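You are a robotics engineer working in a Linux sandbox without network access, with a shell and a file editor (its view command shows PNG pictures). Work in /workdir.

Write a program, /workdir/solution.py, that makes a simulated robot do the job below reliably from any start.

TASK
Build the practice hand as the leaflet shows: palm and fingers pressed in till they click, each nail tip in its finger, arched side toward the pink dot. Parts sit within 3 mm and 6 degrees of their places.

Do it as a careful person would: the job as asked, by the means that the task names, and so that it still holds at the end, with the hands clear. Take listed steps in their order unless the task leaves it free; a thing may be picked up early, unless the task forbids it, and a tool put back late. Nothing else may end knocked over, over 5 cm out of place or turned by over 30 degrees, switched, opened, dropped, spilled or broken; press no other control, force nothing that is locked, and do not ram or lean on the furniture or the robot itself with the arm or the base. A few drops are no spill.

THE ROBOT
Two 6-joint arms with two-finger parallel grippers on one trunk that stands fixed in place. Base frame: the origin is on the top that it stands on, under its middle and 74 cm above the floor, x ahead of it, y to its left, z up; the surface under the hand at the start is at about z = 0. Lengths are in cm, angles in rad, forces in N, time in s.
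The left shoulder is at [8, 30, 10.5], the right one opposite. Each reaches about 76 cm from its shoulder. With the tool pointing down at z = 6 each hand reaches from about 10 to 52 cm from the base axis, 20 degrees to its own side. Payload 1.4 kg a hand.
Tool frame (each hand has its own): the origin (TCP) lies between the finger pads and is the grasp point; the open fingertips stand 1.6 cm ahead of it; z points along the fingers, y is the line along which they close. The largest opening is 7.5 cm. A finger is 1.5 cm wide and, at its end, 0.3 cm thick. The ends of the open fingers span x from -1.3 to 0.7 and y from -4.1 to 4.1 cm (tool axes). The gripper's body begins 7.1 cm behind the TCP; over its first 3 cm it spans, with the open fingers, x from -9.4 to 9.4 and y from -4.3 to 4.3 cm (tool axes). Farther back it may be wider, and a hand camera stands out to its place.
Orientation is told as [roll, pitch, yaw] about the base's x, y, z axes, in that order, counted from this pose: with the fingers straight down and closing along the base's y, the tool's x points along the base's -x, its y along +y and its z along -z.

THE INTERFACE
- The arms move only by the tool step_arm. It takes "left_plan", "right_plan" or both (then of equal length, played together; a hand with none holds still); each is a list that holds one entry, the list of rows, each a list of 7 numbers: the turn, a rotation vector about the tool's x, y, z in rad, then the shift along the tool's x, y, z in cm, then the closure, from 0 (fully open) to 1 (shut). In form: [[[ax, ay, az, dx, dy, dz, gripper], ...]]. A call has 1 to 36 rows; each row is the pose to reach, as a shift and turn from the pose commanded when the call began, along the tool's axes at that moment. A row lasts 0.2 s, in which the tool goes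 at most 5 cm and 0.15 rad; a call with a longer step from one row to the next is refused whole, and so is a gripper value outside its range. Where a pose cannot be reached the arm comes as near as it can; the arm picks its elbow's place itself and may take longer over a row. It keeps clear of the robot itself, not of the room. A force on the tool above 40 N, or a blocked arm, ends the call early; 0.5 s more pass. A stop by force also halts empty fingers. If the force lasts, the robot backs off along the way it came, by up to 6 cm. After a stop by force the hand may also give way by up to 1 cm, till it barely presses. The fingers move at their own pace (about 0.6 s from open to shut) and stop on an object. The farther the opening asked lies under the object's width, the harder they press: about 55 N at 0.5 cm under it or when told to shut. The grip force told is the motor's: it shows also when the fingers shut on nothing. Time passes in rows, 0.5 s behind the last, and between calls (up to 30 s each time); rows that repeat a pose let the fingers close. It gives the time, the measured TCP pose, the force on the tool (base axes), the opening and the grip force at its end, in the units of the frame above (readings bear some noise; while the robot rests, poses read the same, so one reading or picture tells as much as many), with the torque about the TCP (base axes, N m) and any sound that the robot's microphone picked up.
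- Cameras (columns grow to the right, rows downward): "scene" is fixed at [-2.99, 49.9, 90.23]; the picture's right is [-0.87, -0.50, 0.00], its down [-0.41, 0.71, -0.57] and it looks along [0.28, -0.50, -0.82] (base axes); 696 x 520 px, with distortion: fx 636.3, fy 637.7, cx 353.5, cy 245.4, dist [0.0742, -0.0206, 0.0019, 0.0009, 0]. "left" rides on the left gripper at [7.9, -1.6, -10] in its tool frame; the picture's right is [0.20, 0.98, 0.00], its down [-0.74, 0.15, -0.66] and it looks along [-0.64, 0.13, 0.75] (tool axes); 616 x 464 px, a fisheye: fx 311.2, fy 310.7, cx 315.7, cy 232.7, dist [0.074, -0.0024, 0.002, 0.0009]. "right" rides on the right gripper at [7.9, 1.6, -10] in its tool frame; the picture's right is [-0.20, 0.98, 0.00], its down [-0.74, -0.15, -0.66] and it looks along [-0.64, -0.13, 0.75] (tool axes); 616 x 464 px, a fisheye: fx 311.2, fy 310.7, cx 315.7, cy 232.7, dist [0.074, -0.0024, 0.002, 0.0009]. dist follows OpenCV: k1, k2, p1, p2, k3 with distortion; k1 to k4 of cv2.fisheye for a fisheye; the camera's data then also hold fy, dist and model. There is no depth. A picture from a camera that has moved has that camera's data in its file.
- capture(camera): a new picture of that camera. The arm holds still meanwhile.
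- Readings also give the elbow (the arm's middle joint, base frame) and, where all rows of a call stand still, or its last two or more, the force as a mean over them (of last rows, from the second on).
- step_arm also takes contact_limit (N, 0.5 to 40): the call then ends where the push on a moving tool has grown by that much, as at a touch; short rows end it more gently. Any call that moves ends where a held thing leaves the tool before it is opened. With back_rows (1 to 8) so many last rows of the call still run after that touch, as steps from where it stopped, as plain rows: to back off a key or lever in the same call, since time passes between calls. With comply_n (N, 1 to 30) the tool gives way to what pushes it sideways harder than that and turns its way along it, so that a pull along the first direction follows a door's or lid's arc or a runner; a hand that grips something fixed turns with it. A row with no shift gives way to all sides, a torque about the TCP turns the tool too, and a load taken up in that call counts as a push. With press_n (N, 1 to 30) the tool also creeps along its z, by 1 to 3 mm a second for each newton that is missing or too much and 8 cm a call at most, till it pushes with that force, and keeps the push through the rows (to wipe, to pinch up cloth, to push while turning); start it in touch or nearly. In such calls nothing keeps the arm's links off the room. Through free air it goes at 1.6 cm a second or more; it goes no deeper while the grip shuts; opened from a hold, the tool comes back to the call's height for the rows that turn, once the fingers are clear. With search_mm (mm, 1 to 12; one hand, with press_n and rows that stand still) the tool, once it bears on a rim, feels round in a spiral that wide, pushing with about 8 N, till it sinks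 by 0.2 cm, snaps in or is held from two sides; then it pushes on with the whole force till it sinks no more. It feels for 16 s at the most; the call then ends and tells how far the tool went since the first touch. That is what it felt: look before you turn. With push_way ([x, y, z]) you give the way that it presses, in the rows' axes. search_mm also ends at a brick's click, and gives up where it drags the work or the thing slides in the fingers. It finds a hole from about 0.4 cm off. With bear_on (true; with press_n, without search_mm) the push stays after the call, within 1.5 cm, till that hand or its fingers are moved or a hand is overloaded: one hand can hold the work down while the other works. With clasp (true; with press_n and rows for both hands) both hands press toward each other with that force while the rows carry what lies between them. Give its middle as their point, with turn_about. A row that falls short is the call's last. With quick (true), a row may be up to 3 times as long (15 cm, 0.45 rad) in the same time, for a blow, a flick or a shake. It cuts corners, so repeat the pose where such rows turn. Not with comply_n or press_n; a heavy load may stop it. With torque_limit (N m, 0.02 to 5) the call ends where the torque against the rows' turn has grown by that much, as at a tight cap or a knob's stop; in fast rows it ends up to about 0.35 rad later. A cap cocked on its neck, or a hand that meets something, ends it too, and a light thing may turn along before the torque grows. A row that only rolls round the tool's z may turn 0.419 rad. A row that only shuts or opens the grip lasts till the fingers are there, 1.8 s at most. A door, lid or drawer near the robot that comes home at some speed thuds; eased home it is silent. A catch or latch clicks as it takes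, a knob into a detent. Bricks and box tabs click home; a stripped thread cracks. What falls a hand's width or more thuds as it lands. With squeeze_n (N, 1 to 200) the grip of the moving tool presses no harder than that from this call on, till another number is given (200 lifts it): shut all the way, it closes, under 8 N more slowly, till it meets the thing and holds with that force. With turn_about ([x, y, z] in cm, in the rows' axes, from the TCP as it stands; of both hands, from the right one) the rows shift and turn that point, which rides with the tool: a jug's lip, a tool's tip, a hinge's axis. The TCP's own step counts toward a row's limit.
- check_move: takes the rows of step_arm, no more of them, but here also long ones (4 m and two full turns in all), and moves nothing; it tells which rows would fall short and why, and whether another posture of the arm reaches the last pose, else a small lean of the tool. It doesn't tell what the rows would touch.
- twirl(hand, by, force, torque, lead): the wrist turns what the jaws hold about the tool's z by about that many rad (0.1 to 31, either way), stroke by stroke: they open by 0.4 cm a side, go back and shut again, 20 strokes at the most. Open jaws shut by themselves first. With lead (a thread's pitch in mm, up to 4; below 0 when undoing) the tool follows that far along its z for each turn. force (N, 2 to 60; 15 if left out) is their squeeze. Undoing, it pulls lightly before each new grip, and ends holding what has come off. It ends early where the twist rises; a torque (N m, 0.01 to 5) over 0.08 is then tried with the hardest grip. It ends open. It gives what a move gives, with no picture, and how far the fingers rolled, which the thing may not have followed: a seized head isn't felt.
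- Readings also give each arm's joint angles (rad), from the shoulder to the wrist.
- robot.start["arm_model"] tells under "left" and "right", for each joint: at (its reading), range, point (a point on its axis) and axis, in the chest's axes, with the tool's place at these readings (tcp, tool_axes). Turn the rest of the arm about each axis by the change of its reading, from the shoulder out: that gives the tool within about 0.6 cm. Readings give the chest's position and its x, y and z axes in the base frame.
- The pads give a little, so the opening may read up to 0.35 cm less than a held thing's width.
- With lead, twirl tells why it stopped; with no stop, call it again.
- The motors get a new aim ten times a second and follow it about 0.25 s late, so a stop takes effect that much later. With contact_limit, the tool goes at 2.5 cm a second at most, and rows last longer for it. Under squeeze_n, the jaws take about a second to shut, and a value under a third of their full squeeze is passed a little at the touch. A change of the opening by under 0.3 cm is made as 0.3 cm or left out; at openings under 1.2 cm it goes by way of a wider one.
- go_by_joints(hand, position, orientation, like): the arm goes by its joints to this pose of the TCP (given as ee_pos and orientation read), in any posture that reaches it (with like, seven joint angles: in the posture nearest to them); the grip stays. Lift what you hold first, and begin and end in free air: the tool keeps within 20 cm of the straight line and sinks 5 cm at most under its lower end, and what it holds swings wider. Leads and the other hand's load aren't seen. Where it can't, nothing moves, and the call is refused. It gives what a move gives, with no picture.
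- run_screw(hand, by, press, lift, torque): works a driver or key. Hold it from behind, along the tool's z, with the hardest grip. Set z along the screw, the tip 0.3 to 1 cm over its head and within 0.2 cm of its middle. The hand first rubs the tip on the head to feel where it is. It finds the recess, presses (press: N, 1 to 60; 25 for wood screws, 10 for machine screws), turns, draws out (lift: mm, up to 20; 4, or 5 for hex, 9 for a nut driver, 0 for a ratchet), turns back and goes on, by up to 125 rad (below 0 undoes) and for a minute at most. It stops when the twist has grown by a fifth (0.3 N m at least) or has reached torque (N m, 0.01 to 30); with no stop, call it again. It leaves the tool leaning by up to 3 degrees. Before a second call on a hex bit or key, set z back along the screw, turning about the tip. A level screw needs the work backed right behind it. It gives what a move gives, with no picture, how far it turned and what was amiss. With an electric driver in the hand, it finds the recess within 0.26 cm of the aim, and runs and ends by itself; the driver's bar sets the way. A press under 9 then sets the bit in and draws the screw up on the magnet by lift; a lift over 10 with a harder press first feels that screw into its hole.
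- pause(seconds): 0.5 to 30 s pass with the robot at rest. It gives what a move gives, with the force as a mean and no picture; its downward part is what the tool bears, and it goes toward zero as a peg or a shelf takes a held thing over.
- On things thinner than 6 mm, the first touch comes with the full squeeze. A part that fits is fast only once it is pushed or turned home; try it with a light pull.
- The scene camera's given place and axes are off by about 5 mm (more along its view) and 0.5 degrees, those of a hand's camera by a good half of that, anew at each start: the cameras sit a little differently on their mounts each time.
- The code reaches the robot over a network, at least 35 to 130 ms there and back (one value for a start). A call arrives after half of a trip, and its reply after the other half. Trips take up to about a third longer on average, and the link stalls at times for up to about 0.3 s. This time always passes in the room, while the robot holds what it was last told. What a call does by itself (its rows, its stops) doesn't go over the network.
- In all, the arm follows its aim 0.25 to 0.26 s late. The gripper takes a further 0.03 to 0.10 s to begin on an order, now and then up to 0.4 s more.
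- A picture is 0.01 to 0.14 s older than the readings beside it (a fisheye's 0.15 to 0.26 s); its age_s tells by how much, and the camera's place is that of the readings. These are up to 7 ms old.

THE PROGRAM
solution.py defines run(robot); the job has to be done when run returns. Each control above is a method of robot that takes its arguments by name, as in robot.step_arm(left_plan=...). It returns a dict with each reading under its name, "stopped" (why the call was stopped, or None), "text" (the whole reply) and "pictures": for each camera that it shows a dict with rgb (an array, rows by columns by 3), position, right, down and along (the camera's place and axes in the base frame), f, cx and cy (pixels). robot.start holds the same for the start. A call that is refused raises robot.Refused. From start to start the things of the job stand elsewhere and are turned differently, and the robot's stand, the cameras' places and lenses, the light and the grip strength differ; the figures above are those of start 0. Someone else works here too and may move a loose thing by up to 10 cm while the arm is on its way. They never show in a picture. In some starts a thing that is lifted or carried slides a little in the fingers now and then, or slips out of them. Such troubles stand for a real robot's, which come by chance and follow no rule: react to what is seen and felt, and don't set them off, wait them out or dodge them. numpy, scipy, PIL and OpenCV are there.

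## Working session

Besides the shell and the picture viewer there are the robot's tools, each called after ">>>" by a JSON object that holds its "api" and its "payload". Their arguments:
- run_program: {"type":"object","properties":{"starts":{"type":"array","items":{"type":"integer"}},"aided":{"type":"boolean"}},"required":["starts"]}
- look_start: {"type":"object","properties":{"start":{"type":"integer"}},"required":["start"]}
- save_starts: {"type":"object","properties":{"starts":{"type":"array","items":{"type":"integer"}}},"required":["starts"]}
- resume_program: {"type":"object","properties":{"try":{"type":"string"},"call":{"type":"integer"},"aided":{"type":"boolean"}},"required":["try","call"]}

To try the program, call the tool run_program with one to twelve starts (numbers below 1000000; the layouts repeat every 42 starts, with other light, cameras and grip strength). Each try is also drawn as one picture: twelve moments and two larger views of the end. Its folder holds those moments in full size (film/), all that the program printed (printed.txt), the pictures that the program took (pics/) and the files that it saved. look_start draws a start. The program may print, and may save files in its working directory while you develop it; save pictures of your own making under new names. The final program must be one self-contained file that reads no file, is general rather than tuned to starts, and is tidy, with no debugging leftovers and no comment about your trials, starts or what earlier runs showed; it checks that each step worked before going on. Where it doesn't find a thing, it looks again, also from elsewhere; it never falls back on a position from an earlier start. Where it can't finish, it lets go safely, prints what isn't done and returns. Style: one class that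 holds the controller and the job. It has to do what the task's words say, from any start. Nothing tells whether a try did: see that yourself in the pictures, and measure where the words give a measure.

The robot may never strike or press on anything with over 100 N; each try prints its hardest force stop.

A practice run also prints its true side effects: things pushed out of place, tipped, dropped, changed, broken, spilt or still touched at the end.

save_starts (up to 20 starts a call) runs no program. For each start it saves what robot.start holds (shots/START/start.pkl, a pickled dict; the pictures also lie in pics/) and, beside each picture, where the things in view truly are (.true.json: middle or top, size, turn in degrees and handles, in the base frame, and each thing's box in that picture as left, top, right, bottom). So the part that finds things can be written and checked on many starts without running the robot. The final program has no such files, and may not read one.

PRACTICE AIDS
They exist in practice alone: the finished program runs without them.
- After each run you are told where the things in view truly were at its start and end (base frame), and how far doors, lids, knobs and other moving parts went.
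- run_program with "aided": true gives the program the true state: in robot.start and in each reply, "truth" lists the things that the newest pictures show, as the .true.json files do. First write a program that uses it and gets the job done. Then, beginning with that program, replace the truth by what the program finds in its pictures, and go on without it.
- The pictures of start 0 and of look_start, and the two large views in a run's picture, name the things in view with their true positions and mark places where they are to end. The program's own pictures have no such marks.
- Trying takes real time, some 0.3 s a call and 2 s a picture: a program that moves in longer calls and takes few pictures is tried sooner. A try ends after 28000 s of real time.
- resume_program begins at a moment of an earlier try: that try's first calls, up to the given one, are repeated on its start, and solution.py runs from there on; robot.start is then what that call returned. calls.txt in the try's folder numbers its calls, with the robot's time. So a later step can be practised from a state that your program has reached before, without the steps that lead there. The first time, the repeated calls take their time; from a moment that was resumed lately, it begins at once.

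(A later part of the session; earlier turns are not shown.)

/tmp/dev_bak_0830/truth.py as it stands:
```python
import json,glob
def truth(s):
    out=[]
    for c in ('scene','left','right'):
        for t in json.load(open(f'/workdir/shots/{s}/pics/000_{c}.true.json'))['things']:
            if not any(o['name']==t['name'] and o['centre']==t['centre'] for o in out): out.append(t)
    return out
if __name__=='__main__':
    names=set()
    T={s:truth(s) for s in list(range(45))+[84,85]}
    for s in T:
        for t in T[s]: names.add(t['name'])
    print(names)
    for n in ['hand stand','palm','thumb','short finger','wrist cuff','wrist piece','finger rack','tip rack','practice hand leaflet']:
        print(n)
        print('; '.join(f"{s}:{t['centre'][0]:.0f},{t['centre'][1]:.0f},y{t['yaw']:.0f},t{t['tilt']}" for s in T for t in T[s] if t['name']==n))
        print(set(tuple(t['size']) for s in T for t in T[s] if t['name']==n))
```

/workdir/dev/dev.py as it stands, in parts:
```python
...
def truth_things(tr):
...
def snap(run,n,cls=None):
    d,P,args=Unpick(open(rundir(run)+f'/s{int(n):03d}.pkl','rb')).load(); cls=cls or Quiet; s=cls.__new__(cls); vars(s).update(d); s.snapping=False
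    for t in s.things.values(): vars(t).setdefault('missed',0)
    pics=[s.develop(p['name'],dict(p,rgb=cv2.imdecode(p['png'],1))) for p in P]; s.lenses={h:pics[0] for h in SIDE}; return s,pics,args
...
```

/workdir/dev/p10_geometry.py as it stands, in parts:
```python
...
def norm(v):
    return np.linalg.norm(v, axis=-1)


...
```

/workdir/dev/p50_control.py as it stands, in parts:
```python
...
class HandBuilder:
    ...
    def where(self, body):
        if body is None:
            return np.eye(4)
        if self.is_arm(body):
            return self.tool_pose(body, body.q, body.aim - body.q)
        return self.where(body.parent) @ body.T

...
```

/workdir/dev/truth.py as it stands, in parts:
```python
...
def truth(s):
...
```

```bash
cd /workdir/dev; cat p60_plan.py dev.py whole.py build.py; cat truth.py mock.py | head -120
```

```text
    # ------------------------------------------------------------ choosing grips

    @staticmethod
    def pushing(arm, q, point, force):
        """How far the aims have to lie beyond the joints for the tool to bear on a point with a force (N)."""
        _, points, axes = chain(arm.name, q)
        return (np.cross(axes, point[..., None, :] - points) * force).sum(-1) / 100 / STIFFNESS

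    def compliance(self, arm, q, point):
        """How far the aim has to run ahead for each newton of downward push (cm)."""
        return 100 * (self.pushing(arm, q, point, Z) ** 2 * STIFFNESS).sum(-1)

    def passing_costs(self, arm, tools, holds, ignore, care=0.1):
        """For each hold: how awkward its row of tool poses is for an arm; infinite if one can't be reached."""
        q = self.joints_for(arm, tools)
        slack, costs = margin(q).min(-1), np.full(len(q), np.inf)
        spans, other = np.array([(hold.opening, hold.width) for hold in holds]), self.other(arm)
        parked = self.arm_balls(other, self.rest_postures(other)[0])[-LINK_BALLS:] + [0, 0, 0, 1.0]
        for span in np.unique(spans[slack > 0.04], axis=0):
            k = np.flatnonzero((slack > 0.04) & (spans == span).all(1))
            gaps = self.room(arm, q[k], ignore, list(set(span)), parked).min(-1)
            costs[k] = np.where(gaps > 0.02, 0.04 / np.maximum(leeway(q[k]).min(-1), 0.016) + care / (abs(gaps) + 0.06), np.inf)
        for T in [T for shunner, T in self.shunned if shunner is arm]:
            apart = inv(T) @ tools
            costs += 1.5 * np.exp(-norm(apart[..., :3, 3]) ** 2 / 25 - 5 * (3 - np.trace(apart[..., :3, :3], 0, -2, -1))).max(-1)
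        return costs

    def pick_costs(self, arm, part, holds, T=None):
        tools = (self.where(part) if T is None else T) @ np.array([hold.T for hold in holds])
        tools = np.stack([tools @ shift(0, 0, -4), tools @ shift(0, 0, -1.5), tools, shift(0, 0, 2.5) @ tools], 1)
        return self.passing_costs(arm, tools, holds, [part]) + [hold.cost for hold in holds]

    def seat_pose(self, part):
        return self.where(self.things[SEATS[part.name].base]) @ SEATS[part.name].T

    def place_costs(self, arm, part, holds):
        """The cost of seating a part with each hold (rows) in each of its like turns (columns)."""
        place, seat, costs = SEATS[part.name], self.seat_pose(part), []
        for turned in part.kind.turns:
            held = turned @ np.array([hold.T for hold in holds])
            way = [1.5 * place.aside + 2.3 * Z, 0.6 * place.aside + 1.2 * Z, -0.3 * Y, (0.3 - 2.5 * place.lean) * Y]
            tools = seat @ np.stack([held, held @ shift(0, 0, -1.5), held @ shift(0, 0, -3.5)]
                                    + [shift(*point + place.depth * Z) @ held for point in way], 1)
            cost = self.passing_costs(arm, tools, holds, [part], 0.25) + 0.8 * np.arccos(np.clip(-held[:, 2, 2], -1, 1)) ** 2
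            if place.clicks:
                q = self.joints_for(arm, tools[:, 0])
                cost += self.press_costs(arm, q, seat[:3, 3])
            costs.append(cost)
        return np.transpose(costs)

    def press_costs(self, arm, q, point):
        return (6 * np.maximum(-margin(q + self.pushing(arm, q, point, -30 * Z)), 0)
                + 4 * np.maximum(self.compliance(arm, q, point) - 0.45, 0))

    def push_costs(self, arm, part, pushes):
        tools, face = self.where(part) @ np.array([push.T for push in pushes]), self.where(part) @ pushes[0].face
        costs = 2 * self.press_costs(arm, self.joints_for(arm, tools), face[:3, 3]) if SEATS[part.name].clicks else 0
        tools = np.stack([tools @ shift(0, 0, -4), shift(*1.3 * face[:3, 2]) @ tools, shift(*-HOVER * face[:3, 2]) @ tools], 1)
        return costs + self.passing_costs(arm, tools, pushes, [part], 0.25) + [push.cost for push in pushes]

    def resting_place(self, arm, part, hold, slant):
        """A pose on the table, clear of other things, in which a held part can be let go and is best taken again.

        With `slant`, the part may stand aslant by about that much, to tip over from there.
        """
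        count = 2000
        rests = np.array([rest @ turned for rest in part.kind.rests for turned in part.kind.turns])
        rests = rests[self.rng.integers(len(rests), size=count)] @ pose(rz(self.rng.uniform(-np.pi, np.pi, count) * part.kind.rolls))
        slants = self.rng.normal(0, slant, (count, 3)) * [1, 1, 0]
        places = pose(rz(self.rng.uniform(-np.pi, np.pi, count)) @ rexp(slants), self.rng.uniform([18, -35, 0], [48, 35, 0], (count, 3)))
        places = places @ rests
        places[:, 2, 3] -= app(places, part.kind.mesh.corners)[..., 2].min(1)
        clear = gap_to_prisms(carried(places, part.kind.balls), self.obstacles(arm, [part]), 8.0)
        tools = places @ hold.T
        tools = np.stack([shift(0, 0, 4) @ tools, tools, tools @ shift(0, 0, -4)], 1)
        costs = self.passing_costs(arm, tools, [hold] * count, [part]) + np.where(clear > 2 + 3 * slant, -0.2 * clear, np.inf)
        best = places[self.shortlist(costs + 0.03 * norm(places[:, :3, 3] - OPEN_TABLE) + 3 * norm(slants), 6)]
        return min(best, key=lambda T: 0 if slant else self.choose_pick(part, T).cost, default=None)

    def choose_pick(self, part, T=None):
        """The arm and the hold to take a part with, if any; it is handed over where no hold does for both ends."""
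        holds, choices = part.kind.holds, []
        picks = {hand: self.pick_costs(arm, part, holds, T) for hand, arm in self.arms.items()}
        for hand, arm in self.arms.items():
            k = np.flatnonzero(np.isfinite(picks[hand]))
            if len(k):
                costs = picks[hand][k] + np.minimum(self.place_costs(arm, part, [holds[i] for i in k]).min(1), 100)
                choices.append((costs.min(), arm, holds[k[costs.argmin()]]))
        if choices and min(choice[0] for choice in choices) > HANDOVER_COST + 1.5:
            for hand, arm in self.arms.items():
                passing = self.plan_handover(arm, part, holds, picks[hand])
                if passing:
                    choices.append((passing.cost, arm, passing.given))
        cost, arm, hold = min(choices, key=lambda choice: choice[0], default=(np.inf, None, None))
        return SimpleNamespace(cost=cost, arm=arm, hold=hold)

    def shortlist(self, costs, count):
        order = np.argsort(costs + self.rng.uniform(0, 1, len(costs)))[:count]
        return order[np.isfinite(costs[order])]

    def pair_costs(self, arm, holds, others):
        """How tight it gets for each hold of an arm (rows) beside each hold of the other arm (columns)."""
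        a, b = (np.array([carried(hold.T, gripper_balls(hand, hold.opening, hold.width)) for hold in some])
                for hand, some in ((arm.name, holds), (OTHER[arm.name], others)))
        for balls in (a, b):
            balls[:, -BODY_BALLS:, 3] += 0.5
        gaps = np.array([(cdist(balls[:, :3], b[..., :3].reshape(-1, 3)) - balls[:, 3:]).min(0) for balls in a])
        gaps = (gaps.reshape(len(a), len(b), -1) - b[..., 3]).min(-1)
        return np.where(gaps > 0.45, HANDOVER_COST + 0.5 / np.maximum(gaps - 0.25, 0.2), np.inf)

    def plan_handover(self, giver, part, holds, costs):
        """Two holds that leave each other room, and a place in the air where both arms reach them.

        The taker's hold either serves for seating the part, or for giving it back to a hold that does.
        """
        taker, takes = self.other(giver), part.kind.holds
        own = np.array([hold.cost for hold in takes])
        onward, back = (self.place_costs(arm, part, takes).min(1) + own for arm in (taker, giver))
        gives, taken, best = self.shortlist(costs, 45), self.shortlist(onward, 45), self.shortlist(back, 30)
        returned = {}
        if len(best):
            spare = self.rng.permutation(len(takes))[:110]
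            via = self.pair_costs(taker, [takes[j] for j in spare], [takes[j] for j in best]) + back[best] + own[spare, None]
            returned = {j: takes[best[row.argmin()]] for j, row in zip(spare, via) if row.min() < onward[j]}
            onward[spare] = np.minimum(onward[spare], via.min(1))
            taken = np.union1d(taken, spare)
        if not len(gives) or not len(taken):
            return None
        pairs = costs[gives, None] + self.pair_costs(giver, [holds[i] for i in gives], [takes[j] for j in taken]) + onward[taken]
        for _ in range(25):
            i, j = np.unravel_index(pairs.argmin(), pairs.shape)
            if not np.isfinite(pairs[i, j]):
                break
            given, take = holds[gives[i]], takes[taken[j]]
            place = self.meeting_place(giver, part, given, take)
            if place is not None and taken[j] in returned and self.meeting_place(taker, part, take, returned[taken[j]]) is None:
                pairs[:, j] = np.inf
            elif place is not None:
                return SimpleNamespace(cost=pairs[i, j], given=given, taken=take, place=place)
            pairs[:, j] += 0.3
            pairs[i, j] = np.inf
        return None

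    def meeting_place(self, giver, part, given, taken):
        taker, back = self.other(giver), np.array([np.eye(4), shift(0, 0, -5)])

        def reach(places):
            give, take = (self.joints_for(arm, places[:, None] @ hold.T @ back) for arm, hold in ((giver, given), (taker, taken)))
            return give, take, np.minimum(margin(give), margin(take)).min(1)

        low, high = np.array([[20, -15, 14], [42, 18, 36]])
        places = pose(Rotation.random(3000, self.rng).as_matrix(), self.rng.uniform(low, high, (3000, 3)))
        places = places[np.argsort(-reach(places)[2])[:50]]
        near = places[:, None] @ nudge(self.rng.normal(0, [3, 3, 3, 0.2, 0.2, 0.2], (1500, 6))).reshape(50, 30, 4, 4)
        near[..., :3, 3] = np.clip(near[..., :3, 3], low, high)
        places = np.vstack([places, near[np.arange(50), reach(near.reshape(-1, 4, 4))[2].reshape(50, 30).argmax(1)]])
        give, take, slack = reach(places)
        k = np.flatnonzero(slack > 0.12)
        if not len(k):
            return None
        a, b = self.arm_balls(giver, give[k, 0])[:, JAW_BALLS:, None], self.arm_balls(taker, take[k, 0])[:, None, -LINK_BALLS:]
        c, d = self.arm_balls(taker, take[k, 0])[:, JAW_BALLS:, None], self.arm_balls(giver, give[k, 0])[:, None, -LINK_BALLS:]
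        gaps = np.min([(norm(a[..., :3] - b[..., :3]) - a[..., 3] - b[..., 3]).min((1, 2)),
                       (norm(c[..., :3] - d[..., :3]) - c[..., 3] - d[..., 3]).min((1, 2)),
                       self.room(giver, give[k], [part], None, NOBODY).min(1),
                       self.room(taker, take[k], [part], None, NOBODY).min(1),
                       gap_to_prisms(np.c_[places[k, :3, 3], np.full(len(k), 8.0)][:, None], self.obstacles(giver, [part]))], 0)
        merit = np.where(gaps > 2.5, np.minimum(slack[k], 0.4) - 0.01 * places[k, 2, 3], -np.inf)
        return places[k[merit.argmax()]] if np.isfinite(merit.max()) else None

    def shoves(self, part, count=500):
        """Pushes along the table that keep a part clear of other things: where they touch, their strokes, its poses."""
        T = self.where(part)
        skin = app(T, cloud(part.kind.mesh, part.kind.tone)[::3]) * [1, 1, 0]
        middle, size = skin.mean(0), 0.7 * norm(skin.std(0))
        heading, aside, length = self.rng.uniform([-np.pi, 0.1, 2.5], [np.pi, 0.9, 9], (count, 3)).T
        along, across = np.moveaxis(skin @ rz(heading), -1, 0)[:2]
        line = across.min(1) + aside * np.ptp(across, axis=1)
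        touches = skin[(along + 100 * (abs(across - line[:, None]) > 0.3)).argmin(1)]
        strokes = rz(heading)[:, :, 0] * length[:, None]
        places, yaws, poses = np.tile(middle, (count, 1)), np.zeros(count), []
        for _ in range(8):
            lever, step = (rz(yaws) @ (touches - middle)[..., None])[..., 0], strokes / 8
            slide = (size ** 2 * step + lever * (lever * step).sum(1)[:, None]) / (size ** 2 + norm(lever)[:, None] ** 2)
            places, yaws = places + slide, yaws + np.cross(lever, slide)[:, 2] / size ** 2
            poses.append(pose(rz(yaws), places) @ shift(*-middle) @ T)
        poses = np.stack(poses, 1)
        solids = self.obstacles(self.arms["left"], [part])
        gaps = gap_to_prisms(carried(poses, part.kind.balls), solids)
        least = min(gap_to_prisms(carried(T, part.kind.balls), solids) - 0.1, 1.2)
        merit = np.minimum(gaps[:, -1], 4) - 0.1 * norm(places - OPEN_TABLE) + self.rng.uniform(0, 3, count)
        k = np.argsort(-merit)
        k = k[(gaps[k].min(1) > least) & (abs(yaws[k]) < 1.3)]
        return touches[k], strokes[k], poses[k]

    def plan_shove(self, part):
        """A push with shut jaws that should leave a part where it can be taken, or nearer to that."""
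        T, plans = self.where(part), []
        for touch, stroke, poses in zip(*self.shoves(part)):
            lean = np.c_[self.rng.uniform(-0.6, 0.6, (150, 2)), np.zeros(150)]
            R = rexp(lean) @ rz(self.rng.uniform(-np.pi, np.pi, 150)) @ DOWN
            tools = pose(R, touch + 0.6 * Z - R @ [0.05, 0, 1.46])
            tools = tools[gap_to_prisms(carried(shift(*-unit(stroke)) @ tools, gripper_balls("left", 0)),
                                        placed(part.kind.prisms, T)) > 0.1]
            starts, ends = shift(*-1.8 * unit(stroke)) @ tools, shift(*stroke) @ tools
            rows = np.stack([starts @ shift(0, 0, -4), starts, (starts + ends) / 2, ends, shift(0, 0, 4) @ ends], 1)
            holds = [SimpleNamespace(T=inv(T) @ start, opening=0.0, width=0.0) for start in starts]
            costs = {hand: self.passing_costs(arm, rows, holds, [part]) for hand, arm in self.arms.items()}
            hand = min(costs, key=lambda hand: costs[hand].min(initial=np.inf))
            if np.isfinite(costs[hand]).any():
                picks = [min(self.pick_costs(arm, part, part.kind.holds, after).min() for arm in self.arms.values())
                         for after in poses[[4, 7]]]
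                cost = costs[hand].min() + np.minimum(picks, 8).sum() + 0.3 * norm(poses[-1, :3, 3] - OPEN_TABLE)
                plans.append(SimpleNamespace(cost=cost, arm=self.arms[hand],
                                             hold=holds[costs[hand].argmin()], stroke=stroke + 1.8 * unit(stroke), after=poses[-1]))
            if len(plans) == 20:
                break
        return min(plans, key=lambda plan: plan.cost, default=None)
from lib import *
from truth import truth
def truth_things(tr):
    "name -> world pose, in my frames"
    out={}; R=lambda t:rz(t['yaw']*d2r); med=[]
    for t in tr:
        n=t['name']; c=np.array(t['centre'],float); flat=pose(R(t),[c[0],c[1],0])
        if n=='hand stand': out['stand']=flat
        elif 'leaflet' in n: out['leaflet']=flat@shift(0,-9.65,0)
        elif 'rack' in n or n=='wrist piece': out[n]=flat
        elif n=='wrist cuff': out['cuff']=flat
        elif n=='palm': out[n]=pose(R(t)@rx(1.655),c)@shift(1.3,0,-4)
        elif n=='thumb': out[n]=pose(R(t)@rx(86*d2r)@rz(.18),c)@shift(.55,0,-2.2)
        elif n=='short finger': out[n]=pose(R(t)@rx(-np.pi/2),c)@shift(0,0,-2.2)
        elif 'nail' in n and 'tip rack' not in out: out['tip rack']=flat@shift(-3.4*(list(NAIL_TONES).index(n.split()[0])-2),0,0)
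    return out
KID={id(k):n for n,k in KINDS.items()}
class Pick(pickle.Pickler):
    def persistent_id(s,o): return KID.get(id(o))
class Unpick(pickle.Unpickler):
    def persistent_load(s,n): return KINDS[n]
def snap(run,n,cls=None):
    d,P,args=Unpick(open(rundir(run)+f'/s{int(n):03d}.pkl','rb')).load(); cls=cls or Quiet; s=cls.__new__(cls); vars(s).update(d); s.snapping=False
    for t in s.things.values(): vars(t).setdefault('missed',0)
    pics=[s.develop(p['name'],dict(p,rgb=cv2.imdecode(p['png'],1))) for p in P]; s.lenses={h:pics[0] for h in SIDE}; return s,pics,args
class Counter:
    def __init__(s,robot,n=0): s.r=robot; s.n=n; s.start=robot.start; s.Refused=robot.Refused; s.true={}
    def __getattr__(s,k):
        f=getattr(s.r,k)
        def g(**kw):
            s.n+=1; r=f(**kw)
            for n in {t['name'] for t in r.get('truth') or ()}: s.true[n]=[t for t in r['truth'] if t['name']==n]
            new={x:r[x] for x in r if x not in s.start and x not in('truth','pictures','text','taken') and 'mean' not in x and 'joints allow' not in x and 'so far' not in x}
            if new or r.get('stopped'): print('      !',s.n,k,r.get('stopped'),new)
            return r
        return g
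class Dev(HandBuilder):
    n=0
    def save_pic(s,pic,tag,**kw):
        d={k:v for k,v in pic.items() if k not in('soft','items','balls')}; cam=s.cameras[pic['name']]
        d.update(tag=tag,eye=s.where(cam),mount=cam.T,gains=s.gains[pic['name']],arms={h:dict(q=a.q,aim=a.aim,opening=a.opening,T=s.where(a)) for h,a in s.arms.items()},things={t.name:s.where(t) for t in s.found()},time=s.reply['time'],**kw)
        pickle.dump(d,open(f'p{s.n:03d}.pkl','wb')); s.n+=1
    shots=0
    def snapshot(s,pics,*args):
        if pics[0] is None or not s.snapping: return
        d={k:v for k,v in vars(s).items() if k not in('robot','fit','lenses','reply')}
        P=[dict({k:v for k,v in p.items() if k not in('soft','items','balls','rgb')},png=cv2.imencode('.png',p['rgb'])[1]) for p in pics]
        with open(f's{s.shots+1:03d}.pkl','wb') as f: Pick(f).dump((d,P,args))
    snapping=True
    def seen(s,pics,fit,body,attempt):
        q=s.quality(fit,body); s.shots+=1
        print(f'      look {s.shots} {body.name[:6]} q{q:.2f} try{attempt} strain {fit.strain:.0f}',' '.join(f'{i.pic["name"][0]}:{i.body.name[:4]}{i.score*100:.0f}/{i.count}' for i in fit.items if i.count>15))
        ims=[]
        for p in pics:
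            c=project(p,app(inv(s.where(s.cameras[p['name']]))@s.where(body),body.kind.mesh.corners)); m=(c.max(0)+c.min(0))/2; r=max((c.max(0)-c.min(0)).max()*0.6,55)
            m=np.clip(m,r if r<230 else 230,[616-min(r,230),464-min(r,230)])
            ims.append(draw(p,fit.items,400,np.r_[m-r,m+r],f'{s.shots} {p["name"]}',rad=10))
        cv2.imwrite(f'l{s.shots:03d}.jpg',sheet(ims,2))
    def overlay(s,pic,text):
        s.shots+=1; items=[i for i in s.stage(pic) if not s.is_arm(i.body)]; cv2.imwrite(f'l{s.shots:03d}.jpg',draw(pic,items,616,[0,0,616,464],f'{s.shots} {text}',rad=8))
    def searched(s,pic,things,finds):
        s.overlay(pic,'search'); out=[]
        for t in things:
            f=sorted([x[:2] for x in finds if x[2] is t])[::-1]
            if f: out.append(t.name[:5]+('+' if t.T is not None else '-')+','.join('%.1f/%.0f'%(a,b*100) for a,b in f[:2]))
        print(f'      search {s.shots}',' '.join(out))
    def leaflet_seen(s,pic,best):
        t=s.things['leaflet']; t.T=best[1]; s.overlay(pic,'leaflet'); t.T=None; print(f'      leaflet {s.shots} {best[0]:.2f}')
    def compare(s,tr):
        W=truth_things(tr); out=[]
        for n,t in s.things.items():
            if t.parent is not None: continue
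            if t.T is None: out.append(n[:5]+':LOST')
            elif n in W:
                c=t.kind.mesh.corners.mean(0); out.append('%s:%.1f,%.0f'%(n[:5],norm(app(t.T,c)-app(W[n],c)),min(norm(rlog((inv(W[n])@t.T@M)[:3,:3])) for M in t.kind.turns)/d2r))
        print('errors',' '.join(out))
    def from_truth(s,tr):
        W=truth_things(tr)
        s.unseen=[]
        for n,k in KINDS.items():
            if n in W: s.lay(s.things[n],W[n],0.3,0.04)
        for n,(rack,T) in RACKED.items():
            if rack in W: s.put(s.things[n],s.things[rack],T,IN_SEAT)
    def checkpoint(s,tag):
        d={k:v for k,v in vars(s).items() if k not in('robot','fit')}; d['calls']=s.robot.n; f=open(f'c_{tag.replace(" ","_")}.pkl','wb'); Pick(f).dump(d); f.close(); print(f'== checkpoint {tag}: call {s.robot.n} t={s.reply["time"]:.0f}',flush=True)
        if tag=='survey': s.compare(truth(start_no()%42))
        elif tag in SEATS and s.robot.true: print('   TRUE',tag,s.true_offset(tag),'stand',s.robot.true['hand stand'][0]['centre'][:2],s.robot.true['hand stand'][0]['yaw'])
    def true_offset(s,n,raw=False):
        T=truth_things(s.robot.true['hand stand'])['stand']; name={'cuff':'wrist cuff','index finger':'medium finger','ring finger':'medium finger','middle finger':'long finger'}.get(n,n+' tip'*('nail' in n))
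        seat=lambda n: np.eye(4) if n=='stand' else seat(SEATS[n].base)@SEATS[n].T
        c=KINDS[n].mesh.corners; c=app(seat(n),(c.max(0)+c.min(0))/2)
        if name not in s.robot.true: return '?'
        t=min(s.robot.true[name],key=lambda t:norm(app(inv(T),t['centre'])-c)); yaw=t['yaw']-s.robot.true['hand stand'][0]['yaw']
        v=np.r_[10*(app(inv(T),t['centre'])-c),(yaw+90)%180-90 if n in('cuff','wrist piece') else (yaw+180)%360-180,min(t['tilt'],180-t['tilt']) if n in('cuff','wrist piece') else t['tilt']]
        return v if raw else '%.0f,%.0f,%.0f/%.0f/%.0f'%tuple(v)
    def verdict(s):
        s.robot.capture(camera='scene'); print(' END',' '.join(n[:3]+':'+s.true_offset(n) for n in SEATS))
        V={n:s.true_offset(n,True) for n in SEATS}; print('ODD',' '.join(n[:3]+':'+s.true_offset(n) for n,v in V.items() if isinstance(v,str) or norm(v[:3])>1.9 or abs(v[3])>3 or v[4]>1))
    @classmethod
    def restore(c,robot,run,tag):
        s=c.__new__(c); d=Unpick(open(rundir(run)+f'/c_{tag.replace(" ","_")}.pkl','rb')).load(); s.robot=Counter(robot,d.pop('calls')); vars(s).update(d)
        for t in s.things.values(): t.kind=KINDS[t.name]
        return s
class Quiet(Dev):
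    def seen(s,pics,fit,body,attempt): s.last=(s.quality(fit,body),attempt,fit)
    def searched(s,pic,things,finds): s.finds=finds
def start_no(): return int(os.getcwd().split('start')[-1])
def quiet(f,keep=14):
    "full log to log.txt, only the gist to stdout"
    import contextlib,traceback
    with open('log.txt','w',buffering=1) as o, contextlib.redirect_stdout(o):
        try: f()
        except Exception: traceback.print_exc(file=o)
    L=open('log.txt').read().splitlines()
    print('\n'.join([l[:110] for l in L if not l.startswith((' ','==','pick','held','errors','shove','R '))][-keep:]))
import sys; sys.path.insert(0,'/workdir/dev')
from dev import *
def job(robot):
    s=Dev(Counter(robot)); s.build(); s.verdict()
def run(robot):
    quiet(lambda: job(robot),8)
import glob
def source():
    s=''.join(open(f).read() for f in sorted(glob.glob('/workdir/dev/p[0-9][0-9]_*.py')))
    return ''.join(l for l in s.splitlines(True) if not l.rstrip().endswith('# DEV'))
if __name__=='__main__':
    open('/workdir/solution.py','w').write(source())
import json,glob,os
import numpy as np
def truth(s):
    out=[]
    for c in ('scene','left','right'):
        for t in json.load(open(f'/workdir/shots/{s}/pics/000_{c}.true.json'))['things']:
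            if not any(o['name']==t['name'] and o['centre']==t['centre'] for o in out): out.append(t)
    if not any(t['name']=='hand stand' for t in out) and os.path.exists('/workdir/dev/stands.json'):
        p=json.load(open('/workdir/dev/stands.json')).get(str(s%42))
        if p: out.append(dict(name='hand stand',centre=p+[3.8],yaw=-90))
    return out
from lib import *
import runpy
class Mock:
    class Refused(Exception): pass
    def __init__(s,n):
        s.start=pickle.load(open(f'/workdir/shots/{n}/start.pkl','rb')); s.t=0; s.w={h:7.5 for h in SIDE}; s.calls=0
        s.T={h:pose(Rotation.from_euler('xyz',s.start[h+'_orientation']).as_matrix()@DOWN,s.start[h+'_ee_pos']) for h in SIDE}
    def reply(s):
        r=dict(s.start,stopped=None,time=s.t,text=''); s.calls+=1
        for h in SIDE: r[h+'_ee_pos']=s.T[h][:3,3].tolist(); r[h+'_orientation']=Rotation.from_matrix(s.T[h][:3,:3]@DOWN).as_euler('xyz').tolist(); r[h+'_grip_width']=s.w[h]
        return r
    def step_arm(s,**k):
        for h in SIDE:
            if h+'_plan' in k:
                R=np.array(k[h+'_plan'][0]); assert 1<=len(R)<=36 and 0<=R[:,6].min() and R[:,6].max()<=1; T=np.concatenate([[np.eye(4)],pose(rexp(R[:,:3]),R[:,3:6])]); d=twist(inv(T[:-1])@T[1:])
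                assert norm(d[:,:3]).max()<5 and norm(d[:,3:]).max()<0.15,d
                assert margin(ik(h,s.T[h]@T)).min()>-0.035,ik(h,s.T[h]@T)
                s.T[h]=s.T[h]@T[-1]; s.w[h]=7.5*(1-R[-1,6]); n=len(R)
        s.t+=0.2*n+0.5; return s.reply()
    def go_by_joints(s,hand,position,orientation): s.T[hand]=pose(Rotation.from_euler('xyz',orientation).as_matrix()@DOWN,position); s.t+=1; return s.reply()
    def pause(s,seconds): s.t+=seconds; return s.reply()
    def capture(s,camera): return s.start
if __name__=='__main__':
    n=int(sys.argv[1]); os.makedirs(f'/tmp/m_start{n}',exist_ok=True); os.chdir(f'/tmp/m_start{n}'); m=Mock(n); t=time.time(); runpy.run_path('/workdir/solution.py')['run'](m); print('sim',m.t,'calls',m.calls,'cpu',time.time()-t)
```

```bash
cd /workdir/dev; cat seg.sh; head -40 ../runs/040_start166/log.txt | cut -c1-200
```

```text
#!/bin/bash
# seg.sh run_startK from_checkpoint [lines]
sed -E 's/ [lr]:[a-z ]{3,4}[0-9]+\/[0-9]+//g' /workdir/runs/$1/log.txt | awk -v a="== checkpoint $2" 'index($0,a)==1{f=1} f' | sed -E 's/ +/ /g; s/close_in miss/ci/; s/ strain / s/' | awk '{ if ($1=="look" || $1=="ci") printf "%s;", $0; else print $0 }' | head -${3:-60} | cut -c1-${W:-260}
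      search 1 stand+1.9/75,1.9/74
   cal left 0.71 3
   cal left 0.56 4
   cal left 0.63 2
   cal left 0.67 1
   cal left 0.67 3
   cal left 0.68 4
   cal right 0.71 2
   cal right 0.68 3
   cal right 0.67 1
   cal right 0.64 6
   cal right 0.65 2
      leaflet 13 1.82
      search 14 finge+2.0/81,2.0/81 tip r+2.2/79,2.1/73
      search 15 wrist+2.5/80,2.5/80 thumb-2.2/67,2.1/66 short+2.4/80,1.9/55
      search 16 cuff+2.4/80,2.4/80 palm+2.3/77,0.9/9 thumb-1.8/49,1.1/20 wrist+2.5/100,1.0/11 short+2.4/100,2.0/71
      search 17 thumb-2.3/70,2.3/69 wrist+2.5/100 palm+2.3/100 short+2.4/100,2.3/74
      search 18 thumb-2.2/70,2.2/67 wrist+2.5/100,1.9/54 palm+2.3/100,2.2/78 short+2.4/100,2.3/73
      search 19 wrist+2.5/100 palm+2.3/100 short+2.4/100
      search 20 thumb-1.9/55,1.8/54 wrist+2.5/100,1.6/39 palm+2.3/100,2.0/82 short+2.4/100,1.8/51
      search 21 thumb+2.0/73,1.9/65 wrist+2.5/100 palm+2.3/100 short+2.4/100,1.9/69
== checkpoint survey: call 76 t=155
errors stand:1.1,19 leafl:2.9,1 finge:1.7,1 tip r:0.6,1 cuff:0.4,1 wrist:1.0,4 palm:0.6,2 thumb:1.7,170 short:1.2,2
      search 22 cuff+2.4/79,2.4/79
      look 23 cuff q0.79 try0 strain 1 l:cuff81/227
pick cuff left 1.3 tool z [-0.5    0.    -0.866] y [ 0. -1.  0.]
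      look 24 cuff q0.78 try0 strain 2 l:cuff81/188
   close_in miss 2.2 [-0.171 -1.156 -1.407]
   close_in miss 0 [0.551 0.255 0.105]
   grasp width 4.71 4.76
      look 25 cuff q0.79 try0 strain 2 l:cuff81/200
held 1.0 False
      look 26 cuff q0.79 try0 strain 6 l:stan58/249 l:cuff80/200 r:stan67/212 r:cuff83/122
      look 27 cuff q0.80 try0 strain 6 l:stan58/256 l:cuff81/200 r:stan61/195 r:cuff83/112
   peck 0 miss ( -0.2   1.4   0.6| 0.3  0.1  0.1) off ( -0.1   0.7   4.7| 0.2  0.0 -0.0)
      look 28 cuff q0.79 try0 strain 6 l:stan58/249 l:cuff80/200 r:stan65/187 r:cuff81/112
   peck 1 miss ( -1.6  -0.4   6.5|-0.5 -0.1  0.1) off ( -1.2  -0.7  -0.1|-0.5 -0.3 -0.4)
      look 29 cuff q0.79 try0 strain 5 l:stan59/251 l:cuff81/200 r:stan63/185 r:cuff81/111
   peck 2 miss ( -0.2  -0.8   6.5|-0.0  0.0 -0.1) off ( -0.4  -0.6  -0.2|-0.0  0.1 -0.1)
      look 30 cuff q0.79 try0 strain 2 l:stan59/255 l:cuff80/200 r:stan65/184 r:cuff83/111
```

```bash
cd /workdir/dev; cat lib.py v2.py sl.py; ls ../runs/040_start166 | head -30; python v2.py 040_start166:1 040_start166:26
```

```text
import os; os.environ["OMP_NUM_THREADS"]=os.environ["OPENBLAS_NUM_THREADS"]="1"
# dev: everything of the final program plus helpers
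import glob,pickle,time,sys,os
import linecache
_src=''.join(open(f).read() for f in sorted(glob.glob('/workdir/dev/p[0-9][0-9]_*.py')))
linecache.cache['all']=(len(_src),None,_src.splitlines(True),'all'); exec(compile(_src,'all','exec'))
np.set_printoptions(precision=3,suppress=True,linewidth=200)
NS=SimpleNamespace; d2r=np.pi/180
def rundir(run): return sorted(glob.glob(f"/workdir/runs/{run}*"),key=len)[0]
def load(run,i): return pickle.load(open(rundir(run)+f'/p{i:03d}.pkl','rb'))
def sheet(ims,cols):
    h=max(i.shape[0] for i in ims); w=max(i.shape[1] for i in ims); rows=-(-len(ims)//cols); S=np.zeros((rows*h,cols*w,3),np.uint8)
    for k,i in enumerate(ims): S[k//cols*h:k//cols*h+i.shape[0],k%cols*w:k%cols*w+i.shape[1]]=i
    return S
def show(ims,cols,name='a'): cv2.imwrite(f'/workdir/out/{name}.png',sheet(ims,cols))
def draw(pic,items=(),size=400,box=None,text='',pad=12,dots=True,rad=12):
    im=(255*(pic['rgb'][:,:,::-1]/255.)**0.75).astype(np.uint8); P=[]
    for it in items:
        if it.pic is not pic and it.pic['rgb'] is not pic['rgb']: continue
        if hasattr(it,'points') and len(it.points.point): P.append((project(pic,app(it.T,it.points.local)),misfit(it,0.8)[1]))
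        elif not hasattr(it,'points'):
            p=seen_outline(it,2.5); P.append((p.pixel,np.full(len(p.pixel),-1)))
    if box is None:
        uv=np.vstack([p for p,_ in P]) if P and sum(len(p) for p,_ in P) else np.array([[0,0],[im.shape[1],im.shape[0]]]); box=np.r_[uv.min(0)-pad,uv.max(0)+pad]
    box=np.clip(np.array(box).astype(int),0,[im.shape[1],im.shape[0]]*2); sc=size/max(box[2]-box[0],box[3]-box[1],1)
    im=cv2.resize(im[box[1]:box[3],box[0]:box[2]],None,fx=sc,fy=sc,interpolation=cv2.INTER_CUBIC)
    for uv,w in P if dots else ():
        for p,a in zip(uv,w): cv2.circle(im,tuple(np.rint(((p-box[:2]+.5)*sc-.5)*16).astype(int)),rad,(0,255,0) if a>0.5 else (0,0,255) if a>=0 else (255,255,0),-1,cv2.LINE_AA,4)
    im=im[::-1,::-1].copy() if pic['model']=='fisheye' else im
    cv2.putText(im,text,(3,14),0,0.45,(0,255,255),1); return im
def fmt(x): return '(%5.1f %5.1f %5.1f|%4.1f %4.1f %4.1f)'%(*(x[:3]*10),*(x[3:]/d2r))
def camera_pose(pic):
    return pose(rexp(rlog(np.transpose([pic["right"], pic["down"], pic["along"]]))), pic["position"])


import cv2,sys
ims=[cv2.imread(f'/workdir/runs/{a.split(":")[0]}/l{int(a.split(":")[1]):03d}.jpg') for a in sys.argv[1:]]
ims=[i[:,:400] if i[:,400:].max()<30 else i for i in ims]
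from lib import show
show(ims,4 if max(i.shape[1] for i in ims)<500 else 2)
from lib import *
# sl.py run cols n n n  -> sheet of look pictures
show([cv2.imread(rundir(sys.argv[1])+f'/l{int(n):03d}.jpg') for n in sys.argv[3:]],int(sys.argv[2]))
c_blue_nail.pkl
c_cuff.pkl
c_index_finger.pkl
c_middle_finger.pkl
c_palm.pkl
c_purple_nail.pkl
c_red_nail.pkl
c_ring_finger.pkl
c_short_finger.pkl
c_survey.pkl
c_teal_nail.pkl
c_thumb.pkl
c_wrist_piece.pkl
c_yellow_nail.pkl
calls.txt
film
film.png
l001.jpg
l013.jpg
l014.jpg
l015.jpg
l016.jpg
l017.jpg
l018.jpg
l019.jpg
l020.jpg
l021.jpg
l022.jpg
l023.jpg
l024.jpg
```

View /workdir/out/a.png

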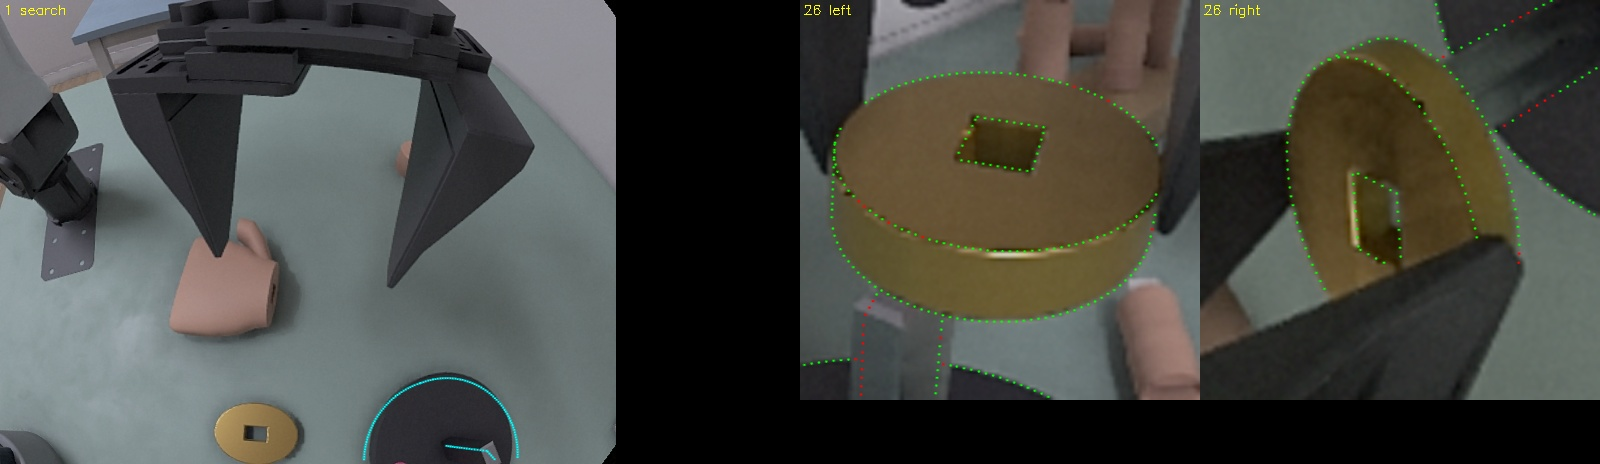

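```bash
cd /workdir/dev; cat > e1.py <<'E'
from dev import *
for n in range(42):
    W=truth_things(truth(n))
    if 'leaflet' not in W: print(n,'none'); continue
    L=W['leaflet']; S=W.get('stand'); y=lambda T: np.arctan2(T[1,0],T[0,0])/d2r
    r=inv(S)@L
    print(n,'L %.0f %.0f yaw %.0f'%(L[0,3],L[1,3],y(L)),' S %.0f %.0f %.0f'%(S[0,3],S[1,3],y(S)),' rel %.0f %.0f %.0f'%(r[0,3],r[1,3],y(r)), 'dist %.0f bearing-facing %.0f'%(norm(L[:2,3]), (np.arctan2(L[1,3],L[0,3])/d2r-(y(L)+90))))
E
python e1.py; grep -h "^errors" ../runs/03[2-9]*/log.txt ../runs/040*/log.txt | awk '{print $2,$3}' | tr '\n' ';'
```

```text
0 L 52 -8 yaw -88  S 36 10 -90  rel 18 16 2 dist 52 bearing-facing -10
1 none
2 L 51 -31 yaw -89  S 31 0 -90  rel 31 20 1 dist 59 bearing-facing -32
3 L 51 -26 yaw -96  S 31 5 -90  rel 31 20 -6 dist 57 bearing-facing -21
4 L 56 -29 yaw -89  S 36 5 -90  rel 34 20 1 dist 63 bearing-facing -28
5 none
6 L 51 -30 yaw -78  S 36 5 -90  rel 35 15 12 dist 59 bearing-facing -42
7 L 59 -18 yaw -81  S 36 15 -90  rel 33 23 9 dist 61 bearing-facing -26
8 L 58 -30 yaw -87  S 36 -5 -90  rel 25 22 3 dist 65 bearing-facing -30
9 L 42 -34 yaw -76  S 26 0 -90  rel 34 16 14 dist 54 bearing-facing -52
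10 none
11 L 51 -30 yaw -90  S 31 -10 -90  rel 20 20 0 dist 59 bearing-facing -30
12 L 52 -28 yaw -94  S 36 5 -90  rel 33 16 -4 dist 59 bearing-facing -24
13 none
14 L 52 -8 yaw -90  S 26 10 -90  rel 18 26 0 dist 52 bearing-facing -8
15 L 53 -22 yaw -77  S 36 15 -90  rel 37 17 13 dist 58 bearing-facing -35
16 none
17 L 59 -26 yaw -96  S 36 -5 -90  rel 21 23 -6 dist 65 bearing-facing -18
18 L 52 -37 yaw -86  S 36 -5 -90  rel 32 16 4 dist 63 bearing-facing -39
19 L 52 -31 yaw -80  S 36 5 -90  rel 36 16 10 dist 60 bearing-facing -41
20 L 52 -33 yaw -84  S 26 0 -90  rel 33 26 6 dist 62 bearing-facing -38
21 L 57 -24 yaw -104  S 36 -5 -90  rel 19 21 -14 dist 61 bearing-facing -9
22 L 51 -31 yaw -105  S 31 0 -90  rel 31 20 -15 dist 59 bearing-facing -16
23 L 55 -6 yaw -109  S 36 15 -90  rel 21 19 -19 dist 56 bearing-facing 13
24 L 55 -36 yaw -89  S 36 -5 -90  rel 31 19 1 dist 66 bearing-facing -34
25 L 54 -25 yaw -101  S 36 5 -90  rel 30 18 -11 dist 60 bearing-facing -13
26 none
27 L 53 -24 yaw -85  S 31 10 -90  rel 34 22 5 dist 58 bearing-facing -30
28 L 61 -26 yaw -88  S 36 -5 -90  rel 21 25 2 dist 66 bearing-facing -25
29 L 58 -26 yaw -97  S 36 5 -90  rel 31 22 -7 dist 63 bearing-facing -17
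30 L 51 -24 yaw -86  S 36 0 -90  rel 24 15 4 dist 57 bearing-facing -30
31 L 45 -30 yaw -93  S 36 5 -90  rel 35 9 -3 dist 54 bearing-facing -31
32 L 50 -31 yaw -90  S 31 -5 -90  rel 26 19 0 dist 58 bearing-facing -32
33 L 58 -10 yaw -95  S 36 5 -90  rel 15 22 -5 dist 59 bearing-facing -5
34 none
35 L 57 -20 yaw -102  S 36 0 -90  rel 20 21 -12 dist 61 bearing-facing -8
36 L 54 -21 yaw -81  S 31 5 -90  rel 26 23 9 dist 58 bearing-facing -30
37 none
38 L 45 -30 yaw -81  S 26 0 -90  rel 30 19 9 dist 54 bearing-facing -43
39 L 54 -17 yaw -105  S 36 5 -90  rel 22 18 -15 dist 56 bearing-facing -2
40 L 55 -35 yaw -88  S 36 -5 -90  rel 30 19 2 dist 65 bearing-facing -34
41 L 60 -20 yaw -94  S 36 0 -90  rel 20 24 -4 dist 64 bearing-facing -14
stand:0.3,0 leafl:0.8,2;stand:0.6,1 finge:0.6,1;stand:0.7,1 finge:0.8,2;stand:0.2,0 leafl:1.2,3;stand:0.5,0 leafl:0.5,0;stand:0.8,0 leafl:0.8,1;stand:1.1,1 finge:1.3,2;stand:0.8,1 leafl:1.3,2;stand:0.7,0 leafl:0.6,1;stand:0.4,1 leafl:1.9,0;stand:1.6,1 leafl:1.6,1;stand:0.8,1 finge:0.7,1;stand:1.7,2 leafl:2.1,2;stand:1.1,1 finge:1.6,2;stand:0.6,0 leafl:0.9,1;stand:0.7,1 finge:0.8,1;stand:0.8,2 finge:2.1,2;stand:0.8,0 leafl:1.1,2;stand:1.1,0 leafl:1.5,5;stand:6.3,0 leafl:1.4,1;stand:0.3,0 leafl:1.1,0;stand:0.7,0 leafl:0.9,1;stand:0.7,0 leafl:1.1,1;stand:0.9,0 leafl:0.8,2;stand:1.1,0 leafl:1.6,1;stand:0.4,1 finge:0.7,2;stand:0.5,1 leafl:1.1,2;stand:0.1,0 leafl:0.5,1;stand:0.3,0 leafl:1.0,2;stand:0.5,0 leafl:0.7,1;stand:1.0,1 leafl:1.3,1;stand:0.1,1 finge:0.2,1;stand:0.6,0 leafl:0.4,1;stand:0.3,0 leafl:0.9,0;stand:0.8,0 leafl:0.9,3;stand:1.0,1 finge:0.7,1;stand:0.7,0 leafl:0.3,2;stand:1.0,0 leafl:1.6,1;stand:0.1,1 leafl:3.1,1;stand:0.9,0 leafl:1.3,2;stand:0.5,1 leafl:0.5,0;stand:0.4,0 finge:0.3,0;stand:0.4,1 leafl:0.7,1;stand:0.8,1 finge:0.8,1;stand:0.6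,1 finge:0.6,1;stand:1.1,1 leafl:1.4,3;stand:1.9,2 leafl:1.8,2;stand:5.4,0 leafl:1.3,1;stand:0.1,1 finge:0.6,1;stand:0.1,0 finge:0.2,0;stand:0.5,0 leafl:27.9,61;stand:1.1,19 leafl:2.9,1;
```

```bash
cd /workdir/dev; head -32 ../runs/040_start160/log.txt | cut -c1-180 | tail -21; W=200 ./seg.sh 040_start160 ring 22; W=200 ./seg.sh 040_start156 survey 14; W=200 ./seg.sh 040_start163 survey 14
```

```text
      leaflet 12 1.76
      search 13 finge+2.4/80,2.2/73 tip r-1.3/31,1.0/13
      search 14 cuff+2.0/79,2.0/79 wrist-1.6/46,1.6/46 palm+2.5/82,2.5/82 thumb-1.4/37,1.2/24 short-1.5/42,1.4/39
      search 15 finge+2.4/100
      search 16 wrist-1.6/43,1.5/43 thumb-1.5/43,1.5/41 short-1.5/45,1.5/40 palm+2.5/100,2.4/80
      search 17 tip r-1.4/39,1.3/38 finge+2.4/100,2.1/81
      search 18 thumb-1.7/50,1.7/50 short-1.8/62,1.8/53 palm+2.5/100
      search 19 finge+2.4/100
      search 20 wrist+2.3/80,2.3/80 thumb-1.2/20,1.1/13 short-1.5/40,1.5/38 palm+2.5/100,0.8/12
      search 21 tip r+2.0/79,1.9/74 finge+2.4/100
      search 22 thumb-1.5/41,1.5/38 short-1.5/37,1.5/37 wrist+2.3/100,1.5/40 palm+2.5/100,2.1/78
      search 23 thumb-2.1/60,2.0/61 short+2.3/70,2.0/60 wrist+2.3/100,1.7/42 palm+2.5/100,1.3/45
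      search 24 thumb-1.7/48,1.6/44 wrist+2.4/81,2.4/81 palm+2.5/100,0.6/10 short+2.3/100,1.5/40
      search 25 thumb-1.6/43,1.6/43 wrist+2.5/80,2.5/80 palm+2.5/100 short+2.3/100,1.6/42
      search 26 thumb-2.1/60,2.1/62 wrist+2.5/100,1.6/53 palm+2.5/100,0.5/9 short+2.3/73,2.3/100
      search 27 wrist+2.5/100 palm+2.5/100 short+2.3/100
      search 28 wrist+2.5/100 palm+2.5/100 short+2.3/100
      search 29 wrist+2.5/100 palm+2.5/100 short+2.3/100
      search 30 wrist+2.5/100 palm+2.5/100 short+2.3/100
      search 31 thumb-1.9/70,1.6/60 wrist+2.5/100 palm+2.5/100 short+2.3/100,1.5/52
      search 32 thumb-2.2/69,2.2/69 wrist+2.5/100 palm+2.5/100 short+2.4/77,2.4/77
== checkpoint ring finger: call 447 t=883
 TRUE ring finger -0,0,1/5/0 stand [36.0, 15.0] -90.0
 search 102 thumb-1.6/54,1.6/54 short+1.5/49,1.5/46
 search 103 thumb-1.9/57,1.9/54 short+1.8/56,1.8/50
 search 104 thumb-2.0/64,2.0/59 short+2.2/71,1.9/58
 search 105 thumb-1.7/52,1.7/52 short+2.2/100,1.7/57
 search 106 thumb-1.9/54,1.9/60 short+2.2/100,2.2/69
 search 107 short+2.2/100
 search 108 thumb-2.1/73,2.1/71 short+2.2/76,2.2/100
 search 109 thumb-2.4/75,2.3/75 short+2.4/74,2.3/73
 search 110 short+2.4/100
 search 111 short+2.4/100
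 search 112 short+2.4/100
 search 113 short+2.4/100
 search 114 short+2.4/100
 search 115 short+2.4/100
 search 116 thumb-1.9/58,1.9/58 short+2.4/100,1.9/60
 search 117 short+2.4/100
 search 118 short+2.4/100
 search 119 short+2.4/100
 search 120 thumb-2.1/60,2.1/63 short+2.4/100,2.3/72
 search 121 thumb-2.2/71,2.1/71 short+2.4/100,2.4/75
== checkpoint survey: call 61 t=113
errors stand:1.9,2 leafl:1.8,2 finge:2.0,2 tip r:1.6,2 cuff:1.4,2 wrist:2.3,2 palm:1.8,2 thumb:1.9,6 short:1.2,3
 search 18 cuff+2.5/80,2.4/80
 look 19 cuff q0.80 try0 s2;pick cuff right 1.3 tool z [-0.259 0. -0.966] y [ 0. -1. 0.]
 look 20 cuff q0.77 try0 s7; ci 2.2 [ 0.797 -1.03 0.641]; ci 0 [ 0.057 -1.267 -0.456]; grasp width 0.06 4.76
cuff: the jaws didn't close on the cuff
 search 21 
 search 22 cuff+2.4/80,2.4/80
 search 23 cuff+2.4/79,2.4/79
 look 24 cuff q0.79 try0 s2;pick cuff right 1.3 tool z [ 0.259 0. -0.966] y [0. 1. 0.]
 look 25 cuff q0.66 try0 s5; ci 2.2 [ 0.615 0.178 -0.44 ]; ci 0 [ 0.784 2.353 -1.358]; ci 0 [-0.865 -0.686 -1.269]; ci 0 [-0.65 -0.001 -1.189]; grasp width 4.7 4.76
 look 26 cuff q0.77 try0 s2;held 1.0 False
 look 27 cuff q0.78 try0 s19; look 28 cuff q0.79 try0 s8; peck 0 miss ( 0.8 -1.0 -3.3|-0.4 -0.5 0.3) off ( 0.3 -0.6 1.0|-0.4 -0.4 0.3)
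 look 29 cuff q0.80 try0 s8; peck 1 miss ( 0.4 -0.2 -1.3|-0.2 -0.2 0.1) off ( 0.5 0.1 -7.8|-0.3 -0.2 0.0)
== checkpoint survey: call 62 t=118
errors stand:0.1,0 finge:0.2,0 tip r:0.2,1 cuff:0.3,1 wrist:0.2,1 palm:0.5,1 thumb:0.1,3 short:0.2,3
 search 20 cuff+2.4/80,2.4/80
 look 21 cuff q0.80 try0 s2;pick cuff right 1.4 tool z [ 0.259 0. -0.966] y [0. 1. 0.]
 look 22 cuff q0.72 try0 s6; ci 2.2 [1.056 1.012 0.31 ]; ci 0 [ 0.157 1.104 -1.324]; grasp width 0.0 4.76
cuff: the jaws didn't close on the cuff
 search 23 cuff+2.4/80,2.4/80
 look 24 cuff q0.80 try0 s1;pick cuff left 1.3 tool z [ 0.259 0. -0.966] y [0. 1. 0.]
 look 25 cuff q0.79 try0 s6; ci 2.2 [ 0.367 -0.777 -0.147]; ci 0 [ 0.008 0.311 -0.078]; grasp width 4.65 4.76
 look 26 cuff q0.78 try0 s0;held 1.2 False
 look 27 cuff q0.75 try0 s4; look 28 cuff q0.76 try0 s8; peck 0 miss ( -0.4 -0.3 -0.8|-0.0 -0.0 -0.0) off ( 0.1 -0.3 3.4|-0.0 -0.2 -0.1)
 look 29 cuff q0.78 try0 s3; peck 1 miss ( -0.2 -0.1 0.0|-0.2 -0.1 0.1) off ( -0.3 0.0 -6.4|-0.2 -0.0 0.2)
 look 30 cuff q0.75 try0 s7; down ( -0.2 0.2 -0.3| 0.4 -1.2 0.1)
 look 31 cuff q0.78 try0 s3; released ( -0.3 0.2 -0.3| 1.3 -1.0 -0.8) []
```

```bash
cd /workdir/dev; cat > e1.py <<'E'
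from dev import *
for run,ns in (('040_start163',(21,22,24,25)),('040_start156',(19,20,24,25))):
    for n in ns:
        s,p,a=snap(run,n); print(run,n,s.where(s.things['cuff'])[:3,3], 'tool',[s.where(a)[:3,3] for a in s.arms.values()])
E
python e1.py; python v2.py 040_start163:22 040_start156:20 040_start156:25 040_start156:26
```

```text
040_start163 21 [16.328 -2.045  0.   ] tool [array([29.648, 42.567, 34.161]), array([19.81 , -2.972,  5.412])]
040_start163 22 [16.32  -2.076 -0.   ] tool [array([29.651, 42.685, 34.091]), array([17.441, -2.643,  5.635])]
040_start163 24 [19.673  6.234  0.001] tool [array([29.721, 42.721, 34.   ]), array([15.628,  0.775,  6.431])]
040_start163 25 [19.682  6.163  0.001] tool [array([18.561,  6.787,  5.682]), array([ 29.549, -42.857,  34.856])]
040_start156 19 [ 17.704 -15.405  -0.   ] tool [array([31.409, 43.508, 37.031]), array([ 21.409, -16.61 ,   5.299])]
040_start156 20 [ 17.747 -15.457  -0.001] tool [array([31.367, 43.612, 37.026]), array([ 16.733, -14.707,   5.521])]
040_start156 24 [12.235 -7.109  0.002] tool [array([31.355, 43.61 , 37.465]), array([13.867, -5.244,  6.933])]
040_start156 25 [12.165 -7.164  0.003] tool [array([31.385, 43.673, 37.456]), array([13.233, -7.817,  5.727])]
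```

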